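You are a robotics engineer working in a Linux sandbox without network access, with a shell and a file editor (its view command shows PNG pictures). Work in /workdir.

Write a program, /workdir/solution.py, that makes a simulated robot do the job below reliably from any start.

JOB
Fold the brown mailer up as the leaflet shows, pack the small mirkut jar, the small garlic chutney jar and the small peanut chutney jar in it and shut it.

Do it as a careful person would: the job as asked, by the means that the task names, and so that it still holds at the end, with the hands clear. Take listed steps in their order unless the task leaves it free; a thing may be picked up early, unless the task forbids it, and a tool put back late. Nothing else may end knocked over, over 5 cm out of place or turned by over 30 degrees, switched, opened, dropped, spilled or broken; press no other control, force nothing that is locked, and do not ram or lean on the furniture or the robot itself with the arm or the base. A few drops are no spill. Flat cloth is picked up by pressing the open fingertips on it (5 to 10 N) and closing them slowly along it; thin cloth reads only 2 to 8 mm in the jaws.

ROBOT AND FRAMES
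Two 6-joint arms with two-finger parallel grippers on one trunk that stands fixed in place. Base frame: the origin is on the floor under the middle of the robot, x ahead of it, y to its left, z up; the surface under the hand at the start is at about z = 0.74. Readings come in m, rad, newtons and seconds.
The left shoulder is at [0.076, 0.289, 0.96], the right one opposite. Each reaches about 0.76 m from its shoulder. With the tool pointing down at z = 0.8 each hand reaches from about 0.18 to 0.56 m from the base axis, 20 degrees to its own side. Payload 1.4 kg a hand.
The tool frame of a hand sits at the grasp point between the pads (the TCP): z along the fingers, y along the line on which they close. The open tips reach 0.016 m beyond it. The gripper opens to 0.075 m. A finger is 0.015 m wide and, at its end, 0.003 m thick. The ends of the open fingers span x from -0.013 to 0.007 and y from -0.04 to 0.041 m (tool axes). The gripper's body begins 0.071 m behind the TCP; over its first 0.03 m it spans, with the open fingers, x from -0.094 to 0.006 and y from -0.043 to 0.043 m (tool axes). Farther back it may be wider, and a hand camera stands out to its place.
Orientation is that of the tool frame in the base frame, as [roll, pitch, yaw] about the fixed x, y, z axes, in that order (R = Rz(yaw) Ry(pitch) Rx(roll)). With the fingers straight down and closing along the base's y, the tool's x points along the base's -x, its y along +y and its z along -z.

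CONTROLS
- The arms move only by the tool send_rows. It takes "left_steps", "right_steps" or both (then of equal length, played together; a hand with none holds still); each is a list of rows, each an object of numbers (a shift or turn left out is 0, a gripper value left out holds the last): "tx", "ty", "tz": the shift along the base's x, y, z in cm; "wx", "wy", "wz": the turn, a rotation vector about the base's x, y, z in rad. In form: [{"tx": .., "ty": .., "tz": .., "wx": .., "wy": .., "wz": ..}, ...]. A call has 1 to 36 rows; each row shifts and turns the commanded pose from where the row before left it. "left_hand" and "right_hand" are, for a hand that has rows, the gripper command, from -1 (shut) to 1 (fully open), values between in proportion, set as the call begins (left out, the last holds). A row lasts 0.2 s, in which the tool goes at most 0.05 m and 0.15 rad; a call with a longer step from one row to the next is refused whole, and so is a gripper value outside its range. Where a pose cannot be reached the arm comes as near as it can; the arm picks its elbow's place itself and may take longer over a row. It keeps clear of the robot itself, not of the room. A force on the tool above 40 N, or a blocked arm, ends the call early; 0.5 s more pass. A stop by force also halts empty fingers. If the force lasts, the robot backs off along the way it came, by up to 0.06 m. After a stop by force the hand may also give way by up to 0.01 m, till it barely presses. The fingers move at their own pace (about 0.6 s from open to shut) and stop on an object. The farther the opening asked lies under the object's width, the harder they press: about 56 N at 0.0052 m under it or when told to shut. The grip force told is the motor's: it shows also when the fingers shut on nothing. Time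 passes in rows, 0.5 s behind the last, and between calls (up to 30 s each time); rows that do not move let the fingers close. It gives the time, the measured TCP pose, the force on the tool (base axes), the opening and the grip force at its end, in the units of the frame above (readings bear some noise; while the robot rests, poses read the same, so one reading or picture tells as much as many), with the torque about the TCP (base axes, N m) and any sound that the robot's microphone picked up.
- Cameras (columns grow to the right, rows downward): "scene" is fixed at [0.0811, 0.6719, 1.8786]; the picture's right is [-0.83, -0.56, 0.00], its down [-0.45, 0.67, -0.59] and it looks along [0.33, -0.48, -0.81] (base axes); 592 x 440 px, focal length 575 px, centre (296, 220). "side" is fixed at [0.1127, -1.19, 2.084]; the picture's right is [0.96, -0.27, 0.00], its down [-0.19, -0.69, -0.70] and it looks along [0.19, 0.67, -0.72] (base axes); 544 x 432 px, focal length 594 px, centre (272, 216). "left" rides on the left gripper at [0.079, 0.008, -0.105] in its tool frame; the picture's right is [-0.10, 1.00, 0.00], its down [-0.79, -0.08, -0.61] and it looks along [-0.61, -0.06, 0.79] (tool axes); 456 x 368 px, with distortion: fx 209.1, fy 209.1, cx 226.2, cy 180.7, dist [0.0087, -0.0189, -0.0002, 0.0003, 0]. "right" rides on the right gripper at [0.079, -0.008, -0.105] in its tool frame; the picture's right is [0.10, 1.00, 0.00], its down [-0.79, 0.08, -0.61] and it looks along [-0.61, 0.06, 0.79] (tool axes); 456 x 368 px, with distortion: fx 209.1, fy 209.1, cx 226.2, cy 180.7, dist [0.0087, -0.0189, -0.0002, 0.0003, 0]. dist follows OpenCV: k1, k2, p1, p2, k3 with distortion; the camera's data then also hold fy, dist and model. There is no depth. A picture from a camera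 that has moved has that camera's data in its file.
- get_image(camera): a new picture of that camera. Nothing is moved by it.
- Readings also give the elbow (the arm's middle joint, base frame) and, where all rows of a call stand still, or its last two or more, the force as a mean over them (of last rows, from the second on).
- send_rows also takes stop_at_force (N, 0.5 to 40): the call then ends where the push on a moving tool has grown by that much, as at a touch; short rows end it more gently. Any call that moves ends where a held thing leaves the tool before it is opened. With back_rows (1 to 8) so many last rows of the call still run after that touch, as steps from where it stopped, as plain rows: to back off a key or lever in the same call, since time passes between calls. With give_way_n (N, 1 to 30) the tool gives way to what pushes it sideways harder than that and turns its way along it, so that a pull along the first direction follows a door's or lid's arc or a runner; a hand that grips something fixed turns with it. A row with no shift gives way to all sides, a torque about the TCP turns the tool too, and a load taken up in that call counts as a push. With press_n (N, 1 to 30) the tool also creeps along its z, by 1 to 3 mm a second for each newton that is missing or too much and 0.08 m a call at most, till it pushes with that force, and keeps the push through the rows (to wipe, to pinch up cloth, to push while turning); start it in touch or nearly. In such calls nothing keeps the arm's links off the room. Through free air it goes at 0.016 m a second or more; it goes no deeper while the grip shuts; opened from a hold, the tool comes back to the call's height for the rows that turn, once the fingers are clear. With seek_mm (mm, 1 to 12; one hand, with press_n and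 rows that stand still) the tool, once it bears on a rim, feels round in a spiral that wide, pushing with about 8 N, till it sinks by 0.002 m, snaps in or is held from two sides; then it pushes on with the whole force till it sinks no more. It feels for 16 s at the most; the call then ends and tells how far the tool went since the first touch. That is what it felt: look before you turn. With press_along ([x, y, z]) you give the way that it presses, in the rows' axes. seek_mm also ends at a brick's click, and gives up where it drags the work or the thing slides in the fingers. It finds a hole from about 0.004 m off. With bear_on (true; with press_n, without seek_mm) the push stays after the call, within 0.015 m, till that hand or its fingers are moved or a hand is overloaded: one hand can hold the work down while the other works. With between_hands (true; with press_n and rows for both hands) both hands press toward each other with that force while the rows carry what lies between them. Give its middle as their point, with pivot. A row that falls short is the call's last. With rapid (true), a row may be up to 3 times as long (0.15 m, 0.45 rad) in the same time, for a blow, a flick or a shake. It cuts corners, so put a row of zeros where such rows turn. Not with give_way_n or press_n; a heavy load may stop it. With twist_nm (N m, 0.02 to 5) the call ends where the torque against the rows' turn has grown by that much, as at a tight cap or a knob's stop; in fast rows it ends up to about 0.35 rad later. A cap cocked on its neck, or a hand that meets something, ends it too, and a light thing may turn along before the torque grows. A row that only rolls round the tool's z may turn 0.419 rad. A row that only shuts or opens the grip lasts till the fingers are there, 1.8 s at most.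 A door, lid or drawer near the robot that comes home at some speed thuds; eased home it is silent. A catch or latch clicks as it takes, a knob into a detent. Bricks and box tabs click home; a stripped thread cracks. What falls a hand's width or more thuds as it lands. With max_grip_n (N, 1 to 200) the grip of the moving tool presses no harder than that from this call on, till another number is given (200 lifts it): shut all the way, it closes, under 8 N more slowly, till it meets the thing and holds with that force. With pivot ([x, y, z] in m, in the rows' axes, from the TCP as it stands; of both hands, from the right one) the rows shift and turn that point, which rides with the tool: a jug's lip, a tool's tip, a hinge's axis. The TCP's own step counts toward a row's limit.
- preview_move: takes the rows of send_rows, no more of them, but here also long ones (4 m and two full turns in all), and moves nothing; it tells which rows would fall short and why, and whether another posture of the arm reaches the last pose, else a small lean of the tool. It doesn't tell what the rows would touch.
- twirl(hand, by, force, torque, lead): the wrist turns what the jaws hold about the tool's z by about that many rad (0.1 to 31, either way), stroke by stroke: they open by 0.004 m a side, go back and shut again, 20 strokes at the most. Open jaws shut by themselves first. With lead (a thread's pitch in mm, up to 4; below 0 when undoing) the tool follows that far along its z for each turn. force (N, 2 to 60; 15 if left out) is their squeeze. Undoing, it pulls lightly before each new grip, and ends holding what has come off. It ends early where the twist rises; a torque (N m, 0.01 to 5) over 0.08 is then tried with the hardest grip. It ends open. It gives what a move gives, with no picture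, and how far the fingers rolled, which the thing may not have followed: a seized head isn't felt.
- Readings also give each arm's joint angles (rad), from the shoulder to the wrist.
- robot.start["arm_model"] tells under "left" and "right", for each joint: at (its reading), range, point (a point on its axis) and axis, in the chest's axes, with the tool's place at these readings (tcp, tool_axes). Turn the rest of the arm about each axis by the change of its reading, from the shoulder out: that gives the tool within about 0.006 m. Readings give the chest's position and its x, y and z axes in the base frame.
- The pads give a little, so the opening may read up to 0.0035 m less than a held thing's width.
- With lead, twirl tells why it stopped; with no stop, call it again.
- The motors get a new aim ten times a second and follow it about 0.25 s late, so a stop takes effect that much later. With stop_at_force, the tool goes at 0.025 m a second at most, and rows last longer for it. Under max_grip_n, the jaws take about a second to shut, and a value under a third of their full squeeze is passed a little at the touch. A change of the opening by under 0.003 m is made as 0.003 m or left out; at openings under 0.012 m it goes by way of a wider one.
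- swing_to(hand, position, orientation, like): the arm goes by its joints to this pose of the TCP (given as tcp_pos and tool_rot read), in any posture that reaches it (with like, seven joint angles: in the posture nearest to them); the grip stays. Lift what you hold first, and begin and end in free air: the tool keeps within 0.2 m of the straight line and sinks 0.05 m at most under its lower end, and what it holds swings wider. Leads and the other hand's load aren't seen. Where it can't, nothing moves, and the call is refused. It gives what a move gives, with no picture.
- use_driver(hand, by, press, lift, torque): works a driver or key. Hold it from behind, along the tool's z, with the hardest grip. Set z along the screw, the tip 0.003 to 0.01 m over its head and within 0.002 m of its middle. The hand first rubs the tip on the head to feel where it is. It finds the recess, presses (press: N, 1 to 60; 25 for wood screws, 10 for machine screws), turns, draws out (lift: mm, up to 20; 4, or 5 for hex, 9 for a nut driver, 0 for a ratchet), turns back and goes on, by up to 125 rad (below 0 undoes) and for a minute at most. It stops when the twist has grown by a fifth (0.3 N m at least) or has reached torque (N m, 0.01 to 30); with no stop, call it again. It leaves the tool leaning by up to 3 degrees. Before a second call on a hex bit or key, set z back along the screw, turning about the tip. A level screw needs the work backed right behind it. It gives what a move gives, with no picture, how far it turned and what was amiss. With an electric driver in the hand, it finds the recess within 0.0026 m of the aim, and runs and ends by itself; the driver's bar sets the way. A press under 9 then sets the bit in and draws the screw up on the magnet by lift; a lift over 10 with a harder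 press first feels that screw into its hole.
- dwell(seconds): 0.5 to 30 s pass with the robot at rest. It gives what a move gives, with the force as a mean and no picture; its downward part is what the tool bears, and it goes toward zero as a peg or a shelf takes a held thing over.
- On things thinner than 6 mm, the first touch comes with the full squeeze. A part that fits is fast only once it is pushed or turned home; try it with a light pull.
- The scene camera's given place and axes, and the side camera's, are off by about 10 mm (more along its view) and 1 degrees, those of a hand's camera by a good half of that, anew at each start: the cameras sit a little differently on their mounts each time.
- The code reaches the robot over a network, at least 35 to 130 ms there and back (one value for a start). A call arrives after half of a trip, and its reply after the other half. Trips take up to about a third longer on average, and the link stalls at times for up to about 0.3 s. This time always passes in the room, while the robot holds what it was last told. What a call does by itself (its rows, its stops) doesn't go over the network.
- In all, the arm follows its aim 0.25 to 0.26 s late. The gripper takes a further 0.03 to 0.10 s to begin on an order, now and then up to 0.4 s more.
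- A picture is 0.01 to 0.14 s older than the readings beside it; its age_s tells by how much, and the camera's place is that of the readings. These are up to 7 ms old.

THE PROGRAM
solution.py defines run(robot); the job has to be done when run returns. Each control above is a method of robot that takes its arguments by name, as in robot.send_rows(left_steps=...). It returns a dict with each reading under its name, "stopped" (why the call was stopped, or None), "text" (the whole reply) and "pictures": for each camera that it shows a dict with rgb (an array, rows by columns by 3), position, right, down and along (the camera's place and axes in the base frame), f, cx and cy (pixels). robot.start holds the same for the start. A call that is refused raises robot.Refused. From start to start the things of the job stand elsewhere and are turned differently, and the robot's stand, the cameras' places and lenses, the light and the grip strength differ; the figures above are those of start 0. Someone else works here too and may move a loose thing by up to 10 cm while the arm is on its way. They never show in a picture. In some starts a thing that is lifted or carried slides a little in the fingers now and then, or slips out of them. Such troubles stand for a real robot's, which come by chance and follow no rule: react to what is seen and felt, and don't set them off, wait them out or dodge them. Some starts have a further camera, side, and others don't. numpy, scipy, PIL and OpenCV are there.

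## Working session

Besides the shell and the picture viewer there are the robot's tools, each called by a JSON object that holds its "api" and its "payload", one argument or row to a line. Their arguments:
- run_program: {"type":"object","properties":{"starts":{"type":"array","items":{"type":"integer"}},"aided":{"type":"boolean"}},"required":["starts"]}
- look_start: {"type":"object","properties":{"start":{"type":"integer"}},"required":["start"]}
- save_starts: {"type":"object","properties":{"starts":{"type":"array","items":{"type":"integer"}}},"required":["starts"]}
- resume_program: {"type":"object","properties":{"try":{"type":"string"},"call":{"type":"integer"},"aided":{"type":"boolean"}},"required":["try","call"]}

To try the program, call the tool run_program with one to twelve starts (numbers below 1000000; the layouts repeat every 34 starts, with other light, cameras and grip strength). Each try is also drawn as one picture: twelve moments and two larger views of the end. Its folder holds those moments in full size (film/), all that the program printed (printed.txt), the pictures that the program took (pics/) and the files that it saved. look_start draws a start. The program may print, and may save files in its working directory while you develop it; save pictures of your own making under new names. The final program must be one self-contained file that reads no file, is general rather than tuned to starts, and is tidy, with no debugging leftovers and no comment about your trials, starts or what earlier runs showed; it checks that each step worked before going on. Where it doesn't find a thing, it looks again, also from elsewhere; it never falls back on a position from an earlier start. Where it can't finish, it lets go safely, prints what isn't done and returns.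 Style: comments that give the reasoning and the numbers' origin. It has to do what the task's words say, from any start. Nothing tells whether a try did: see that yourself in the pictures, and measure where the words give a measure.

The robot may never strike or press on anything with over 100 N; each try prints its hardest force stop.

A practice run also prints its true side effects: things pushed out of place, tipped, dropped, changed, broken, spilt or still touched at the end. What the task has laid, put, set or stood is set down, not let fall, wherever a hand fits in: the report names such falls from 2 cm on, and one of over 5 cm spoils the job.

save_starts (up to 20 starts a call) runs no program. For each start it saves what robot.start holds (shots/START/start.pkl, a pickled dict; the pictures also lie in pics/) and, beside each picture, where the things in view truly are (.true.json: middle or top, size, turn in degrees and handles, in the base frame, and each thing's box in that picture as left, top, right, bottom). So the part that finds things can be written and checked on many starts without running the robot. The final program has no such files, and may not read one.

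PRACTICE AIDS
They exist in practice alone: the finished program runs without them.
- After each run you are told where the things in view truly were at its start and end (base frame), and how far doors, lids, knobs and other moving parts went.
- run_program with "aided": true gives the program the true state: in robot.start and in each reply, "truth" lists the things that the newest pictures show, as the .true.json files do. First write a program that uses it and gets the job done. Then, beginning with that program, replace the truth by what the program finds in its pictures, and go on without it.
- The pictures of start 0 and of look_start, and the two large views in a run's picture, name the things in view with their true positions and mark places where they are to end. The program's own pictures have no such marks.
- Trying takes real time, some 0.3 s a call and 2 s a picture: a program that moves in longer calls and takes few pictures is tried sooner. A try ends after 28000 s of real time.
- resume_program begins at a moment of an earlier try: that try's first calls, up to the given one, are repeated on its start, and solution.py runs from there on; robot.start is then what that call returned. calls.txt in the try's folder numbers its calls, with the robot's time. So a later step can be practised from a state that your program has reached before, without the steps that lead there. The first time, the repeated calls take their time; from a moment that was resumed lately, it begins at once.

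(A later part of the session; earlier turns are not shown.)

```bash
cd /workdir && ls && wc -l src/*.py tools/*
```

```text
__pycache__
cache
pics
runs
shots
solution.py
src
start0
tools
v
   91 src/a_base.py
   77 src/b_mailer.py
  175 src/c_view.py
  232 src/d_arm.py
   71 src/e_setup.py
   24 tools/calfit.py
   36 tools/calfit2.py
  124 tools/dbg.py
   70 tools/dev.py
   50 tools/fingerfit.py
   45 tools/kin.py
    9 tools/lib.py
    2 tools/mk.sh
   51 tools/model.py
   15 tools/off.py
   54 tools/pnp.py
   23 tools/sheet.py
   29 tools/tmpl.py
 1178 total
```

```bash
cd /workdir && cat src/a_base.py src/b_mailer.py src/d_arm.py
```

```text
"""Fold a flat roll-end mailer, pack three jars in it and shut it.

Lengths are in metres unless a name or comment says mm; angles that describe the
mailer or the lean of a hand are in degrees. Poses are 4 x 4 matrices.
"""
import cv2
import numpy as np
from scipy.optimize import least_squares
from scipy.spatial.transform import Rotation

X, Y, Z = np.eye(3)
TABLE = 0.74      # height of the work surface
ROW = 0.2         # seconds that a row of send_rows lasts
MAX_GAP = 0.075   # the gripper's full opening
TIP = 0.016       # the fingertips reach this far beyond the TCP


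class Unfinished(Exception):
    """A step could not be done; the text says which."""


# ---------------------------------------------------------------- geometry

def unit(v):
    v = np.asarray(v, float)
    return v / np.linalg.norm(v, axis=-1, keepdims=True)


def exp(w):
    """Rotation matrix of a rotation vector."""
    return cv2.Rodrigues(np.asarray(w, float))[0]


def log(R):
    """Rotation vector of a rotation matrix."""
    return Rotation.from_matrix(R[:3, :3]).as_rotvec()


def turn(axis, degrees):
    return exp(np.asarray(axis, float) * np.radians(degrees))


def pose(R=np.eye(3), p=(0, 0, 0)):
    T = np.eye(4)
    T[:3, :3], T[:3, 3] = R, p
    return T


def inverse(T):
    return pose(T[:3, :3].T, -T[:3, :3].T @ T[:3, 3])


def apply(T, points):
    return np.asarray(points, float) @ T[:3, :3].T + T[:3, 3]


def about(point, R):
    """The motion that turns by R about a point."""
    return pose(R, point - R @ point)


def nudged(T, x):
    """T shifted by x[:3] and turned in place by x[3:]."""
    return pose(exp(x[3:6]) @ T[:3, :3], T[:3, 3] + x[:3])


def offset(A, B):
    """The six numbers by which B has to be nudged to become A."""
    return np.r_[A[:3, 3] - B[:3, 3], log(A[:3, :3] @ B[:3, :3].T)]


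def on_table(x, y, yaw):
    return pose(turn(Z, yaw), (x, y, TABLE))


def yaw_of(T):
    return np.degrees(np.arctan2(T[1, 0], T[0, 0]))


def mm(*v):
    return np.array(v, float) / 1000


def ramp(v, low, high):
    return np.clip((v - low) / (high - low), 0, 1)


def jacobian(f, x, r):
    return np.column_stack([(f(x + 1e-5 * e) - r) / 1e-5 for e in np.eye(len(x))])


# ---------------------------------------------------------------- the mailer
# The mailer's frame has its origin under the middle of the bottom panel, x toward the
# lid, y to the left. All figures are the die-cut's dimensions in mm, as it lies flat.

CARD = 0.003  # thickness


class Panel:
    def __init__(self, parent, crease, outward, outline):
        self.parent = parent
        self.crease = mm(*crease, 1.5)       # creases run in the card's middle plane
        self.outward = np.asarray(outward, float)
        self.axis = np.cross(outward, Z)     # a positive angle folds the panel up
        self.outline = np.array([mm(x, y, 1.5) for x, y in outline])


def cut_panels():
    def whole(half):
        return half + [(x, -y) for x, y in half[::-1]]

    panels = {
        'bottom': Panel(None, (0, 0), X, whole([(-56.5, 98.2), (56.5, 98.2)])),
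        'front': Panel('bottom', (-56.5, 0), -X,
                       whole([(-113, 4), (-116, 8), (-123.5, 11.5), (-123.5, 95), (-56.5, 95)])),
        'back': Panel('bottom', (56.5, 0), X, whole([(56.5, 95), (123.5, 95)])),
        'lid': Panel('back', (123.5, 0), X, whole([(123.5, 87.7), (234, 87.7)])),
        'tuck': Panel('lid', (234, 0), X, whole([(234, 83), (276, 83), (285, 80), (292.5, 73.5), (296, 63)])),
    }
    ear = [(60.5, 95), (60.5, 144), (64, 147.5), (106, 147.5), (119.8, 123), (121.7, 95)]
    wing = [(127, 87.7), (131, 104), (140, 119), (155, 133), (174, 145.5), (208, 145.5), (228, 87.7)]
    for side, s in (('left', 1), ('right', -1)):
        for name, parent, crease, outline in (
                ('front ear', 'front', 95, [(-x, y) for x, y in ear]),
                ('back ear', 'back', 95, ear),
                ('outer', 'bottom', 98.2, [(-58, 98.2), (-58, 165.5), (58, 165.5), (58, 98.2)]),
                ('rim', side + ' outer', 165.3, [(-54, 165.3), (-54, 172), (54, 172), (54, 165.3)]),
                ('inner', side + ' rim', 172, [(-54, 172), (-51, 237), (51, 237), (54, 172)]),
                ('wing', 'lid', 87.7, wing)):
            panels[f'{side} {name}'] = Panel(parent, (0, s * crease), s * Y, [(x, s * y) for x, y in outline])
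    return panels


PANELS = cut_panels()


def fold(angles):
    """For each panel, the motion from its flat place to its folded one."""
    frames = {'bottom': np.eye(4)}
    for name, panel in PANELS.items():
        if panel.parent:
            frames[name] = frames[panel.parent] @ about(panel.crease, turn(panel.axis, angles.get(name, 0)))
    return frames


def cut_edges(step=5):
    """Points along the flat blank's outer edge, their outward normals and their panels."""
    polygons = {name: (p.outline[:, :2] * 1000).astype('f') for name, p in PANELS.items()}
    points, normals, owners = [], [], []
    for name, polygon in polygons.items():
        sense = np.sign(cv2.contourArea(polygon, True))
        for a, b in zip(polygon, np.roll(polygon, -1, 0)):
            normal = sense * unit([b[1] - a[1], a[0] - b[0]])
            n = max(1, int(np.linalg.norm(b - a) / step))
            for t in (np.arange(n) + 0.5) / n:
                p = a + t * (b - a)
                # Slits narrower than 6 mm show no clean table colour.
                if all(cv2.pointPolygonTest(other, tuple(map(float, p + normal * d)), False) < 0
                       for other in polygons.values() for d in (1, 6)):
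                    points.append(mm(*p, 1.5))
                    normals.append([*normal, 0])
                    owners.append(name)
    return np.array(points), np.array(normals), np.array(owners)


EDGE_POINTS, EDGE_NORMALS, EDGE_OWNERS = cut_edges()


# ---------------------------------------------------------------- arms

class Arm:
    """One arm's kinematics, with the errors of its readings.

    The readings come from the motors. The true tool pose follows from them by an offset
    in each joint and a small shift of the arm's foot; both are fitted to pictures.
    """
    JOINTS = [0, 1, 3, 4, 5, 6]  # the third of the seven readings is a fixed link
    STIFFNESS = np.array([75, 75, 80, 10, 10.5, 5])  # N m per radian that a joint trails its command

    def __init__(self, side, start):
        model, chest = start['arm_model'][side], np.array(start['chest position'])
        self.side = side
        self.rest = np.array(model['at'])[self.JOINTS]
        self.limits = np.array(model['range'])[self.JOINTS]
        self.pivots = np.array(model['point'])[self.JOINTS] + chest
        self.axes = unit(np.array(model['axis'])[self.JOINTS])
        self.rest_tool = pose(Rotation.from_matrix(np.array(model['tool_axes']).T).as_matrix(),
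                              model['tcp'] + chest)
        self.errors = np.zeros(12)
        self.sightings = []
        self.read(start)
        self.mount = inverse(self.reading) @ given_pose(start['pictures'][side])
        self.resync()

    def read(self, reply):
        def get(name):
            return np.array(reply[f'{self.side}_{name}'])
        self.reading = pose(Rotation.from_euler('xyz', get('tool_rot')).as_matrix(), get('tcp_pos'))
        self.q = get('joint angles')[self.JOINTS]
        self.gap = float(get('finger_gap'))
        self.force = get('ft_force')

    def resync(self):
        """Take the arm's place as its command, as the robot does after a stop."""
        self.command, self.command_q = self.reading, self.q

    def chain(self, q):
        """Tool pose, and each joint's pivot and axis, at these joint angles."""
        T, pivots, axes = np.eye(4), [], []
        for pivot, axis, angle in zip(self.pivots, self.axes, q - self.rest):
            pivots.append(T[:3, :3] @ pivot + T[:3, 3])
            axes.append(T[:3, :3] @ axis)
            T = T @ about(pivot, exp(axis * angle))
        return T @ self.rest_tool, np.array(pivots), np.array(axes)

    def solve(self, T, q):
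        """Joint angles near q for the tool pose T, and by how much they miss it (m)."""
        for _ in range(40):
            now, pivots, axes = self.chain(q)
            miss = offset(T, now) * [1, 1, 1, 0.2, 0.2, 0.2]  # a radian counts as 0.2 m
            if np.linalg.norm(miss) < 2e-5:
                break
            J = np.vstack([np.cross(axes, now[:3, 3] - pivots).T, 0.2 * axes.T])
            step = J.T @ np.linalg.solve(J @ J.T + 2e-5 * np.eye(6), miss)
            q = np.clip(q + step * min(1, 0.4 / np.abs(step).max()), *self.limits.T)
        return q, np.linalg.norm(miss)

    def foot(self, errors):
        return pose(p=errors[6:9]) @ about(self.pivots[0], exp(errors[9:]))

    def true(self, reading, q, errors=None):
        errors = self.errors if errors is None else errors
        return self.foot(errors) @ self.chain(q + errors[:6])[0] @ inverse(self.chain(q)[0]) @ reading

    @property
    def tool(self):
        """Where the tool truly is."""
        return self.true(self.reading, self.q)

    @property
    def aim(self):
        """Where the tool would be if it did not trail its command."""
        return self.true(self.command, self.command_q)

    def command_for(self, T, q):
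        """The command that truly gives T, its joint angles, and the miss if out of reach."""
        flexed = inverse(self.foot(self.errors)) @ T
        limits = self.limits
        self.limits = limits + self.errors[:6, None] + [0.02, -0.02]
        q, miss = self.solve(flexed, q + self.errors[:6])
        self.limits = limits
        q = q - self.errors[:6]
        return self.chain(q)[0], q, miss

    def posture(self, T):
        """Joint angles for T with the elbow up, from no matter where, and the miss."""
        reach = T[:3, 3] - 0.2 * T[:3, 2] - self.pivots[0]
        tries = []
        for roll in (0, 1.5, -1.5):
            q = np.array([-np.arctan2(reach[1], reach[0]) * -self.axes[0, 2], 0.8, 1.5, 0.5, np.pi / 2, roll])
            tries.append(self.command_for(T, q)[1:])
            if tries[-1][1] < 1e-4:
                break
        return min(tries, key=lambda t: t[1])

    def pushing(self, T, force, at=(0, 0, TIP)):
        """The pose to aim for so that the tool, held up at T, pushes with this force at its point `at`."""
        q, _ = self.posture(T)
        _, pivots, axes = self.chain(q + self.errors[:6])
        torques = np.cross(axes, apply(T, at) - pivots) @ np.asarray(force, float)
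        ahead = q + torques / self.STIFFNESS
        return self.true(self.chain(ahead)[0], ahead) @ inverse(self.true(self.chain(q)[0], q)) @ T

    def calibrate(self):
        """Fit the errors to the camera poses sighted so far."""
        # Expected sizes: 2 degrees a joint; 20 mm and 1 degree at the foot.
        expected = np.r_[[0.035] * 6, [0.02] * 3, 0.015, 0.015, 0.03]

        def misses(errors):
            return np.concatenate([weight @ offset(seen, self.true(reading, q, errors) @ self.mount)
                                   for reading, q, seen, weight in self.sightings] + [errors / expected])
        self.errors = least_squares(misses, self.errors, loss='soft_l1', f_scale=2, x_scale=1e-2, xtol=1e-4).x


def hand(point, heading=0, lean=0, spin=0, at=(0, 0, TIP), side=0):
    """A tool pose that has the tool point `at` on `point`.

    The fingers point down, swung by `side` to the left of `heading` and by `lean` toward it. With spin 0 the camera
    trails and the fingers close across the heading; spin turns the tool about its own
    axis, anticlockwise as seen from above.
    """
    R = turn(Z, heading) @ turn(Y, -lean) @ turn(X, side) @ turn(Z, spin) @ np.diag([-1.0, 1.0, -1.0])
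    return pose(R, np.asarray(point, float) - R @ np.asarray(at, float))


def blend(A, B, t):
    return nudged(A, t * offset(B, A))


class Rig:
    """The robot, moved and seen in true coordinates."""

    def __init__(self, robot):
        self.robot = robot
        self.arms = {side: Arm(side, robot.start) for side in ('left', 'right')}
        self.left, self.right = self.arms.values()
        self.fixed = {name: given_pose(picture) for name, picture in robot.start['pictures'].items()
                      if name not in self.arms}
        self.reply = robot.start

    def look(self, camera):
        picture = self.robot.get_image(camera=camera)['pictures'][camera]
        if camera in self.fixed:
            return View(picture, self.fixed[camera])
        arm = self.arms[camera]
        return View(picture, arm.tool @ arm.mount)

    def take(self, reply):
        self.reply = reply
        for arm in self.arms.values():
            arm.read(reply)

    def move(self, paths, speed=0.15, hold=0, gaps=None, **options):
        """Lead each arm of `paths` through its poses, in step; False if it was stopped."""
        paths = {arm: [path] if isinstance(path, np.ndarray) else list(path) for arm, path in paths.items()}
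        tracks = {arm: [arm.aim] for arm in paths}
        for k in range(max(map(len, paths.values()))):
            legs = {arm: (tracks[arm][-1], path[k] if k < len(path) else tracks[arm][-1])
                    for arm, path in paths.items()}
            spans = np.array([offset(b, a) for a, b in legs.values()])
            # A row may turn 0.15 rad; slow moves also turn more slowly.
            n = max(np.linalg.norm(spans[:, :3], axis=1).max() / (speed * ROW),
                    np.linalg.norm(spans[:, 3:], axis=1).max() / min(0.135, 0.05 + speed))
            n = max(1, int(np.ceil(n - 0.01)))
            for arm, (a, b) in legs.items():
                tracks[arm] += [blend(a, b, (i + 1) / n) for i in range(n)]
        plans = {arm: [(arm.command, arm.command_q)] for arm in paths}
        for poses in zip(*[track[1:] for track in tracks.values()]):
            _, goals, misses = zip(*[arm.command_for(T, plans[arm][-1][1]) for arm, T in zip(paths, poses)])
            if max(misses) > 0.02:
                raise Unfinished('a place is out of reach')
            # Near the edge of its reach an arm swings more than the path asks: add rows there.
            spans = np.array([offset(arm.chain(q)[0], plans[arm][-1][0]) for arm, q in zip(paths, goals)])
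            n = int(np.ceil(max(np.linalg.norm(spans[:, :3], axis=1).max() / 0.049,
                                np.linalg.norm(spans[:, 3:], axis=1).max() / 0.148, 1)))
            for arm, q in zip(paths, goals):
                begin, end = plans[arm][-1][0], arm.chain(q)[0]
                plans[arm] += [(blend(begin, end, (i + 1) / n), q) for i in range(n)]
        for plan in plans.values():
            plan += plan[-1:] * hold
        return self.play(plans, gaps or {}, options)

    def swing(self, goals, speed=0.25, hold=0, gaps=None):
        """Take each arm to its pose by turning its joints evenly; for free air only."""
        paths = {}
        for arm, T in goals.items():
            q, miss = arm.posture(T)
            if miss > 0.02:
                raise Unfinished('a place is out of reach')
            paths[arm] = (arm.command_q, q)
        n = 0
        while True:  # as many rows as it takes to keep each within the limits of a row
            n += 1
            plans = {arm: [(arm.chain(q)[0], q) for q in np.linspace(*ends, n + 1)] for arm, ends in paths.items()}
            for arm, plan in plans.items():
                plan[0] = (arm.command, arm.command_q)
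            spans = np.array([offset(b[0], a[0]) for plan in plans.values() for a, b in zip(plan, plan[1:])])
            excess = max(np.linalg.norm(spans[:, :3], axis=1).max() / min(0.049, speed * ROW),
                         np.linalg.norm(spans[:, 3:], axis=1).max() / 0.148)
            if excess <= 1:
                break
            n = max(n, int(n * excess) - 1) if n < 3 else n
        for plan in plans.values():
            plan += plan[-1:] * hold
        return self.play(plans, gaps or {}, {})

    def play(self, plans, gaps, options):
        count = len(next(iter(plans.values()))) - 1
        for first in range(0, count, 36):
            last, call = min(first + 36, count), dict(options)
            for arm, plan in plans.items():
                steps = [offset(plan[i + 1][0], plan[i][0]) * [100, 100, 100, 1, 1, 1] for i in range(first, last)]
                call[arm.side + '_steps'] = [dict(zip(('tx', 'ty', 'tz', 'wx', 'wy', 'wz'), np.round(s, 6).tolist()))
                                             for s in steps]
                if arm in gaps:
                    call[arm.side + '_hand'] = float(np.clip(2 * gaps[arm] / MAX_GAP - 1, -1, 1))
            self.take(self.robot.send_rows(**call))
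            for arm, plan in plans.items():
                arm.command, arm.command_q = plan[last]
            if self.reply['stopped'] or any('out of reach' in key for key in self.reply):
                for arm in plans:
                    arm.resync()
                return False
        return True

    def grip(self, gaps, hold=3, **options):
        """Set the openings of these arms and wait for the fingers."""
        return self.move({arm: [] for arm in gaps}, hold=hold, gaps=gaps, **options)
```

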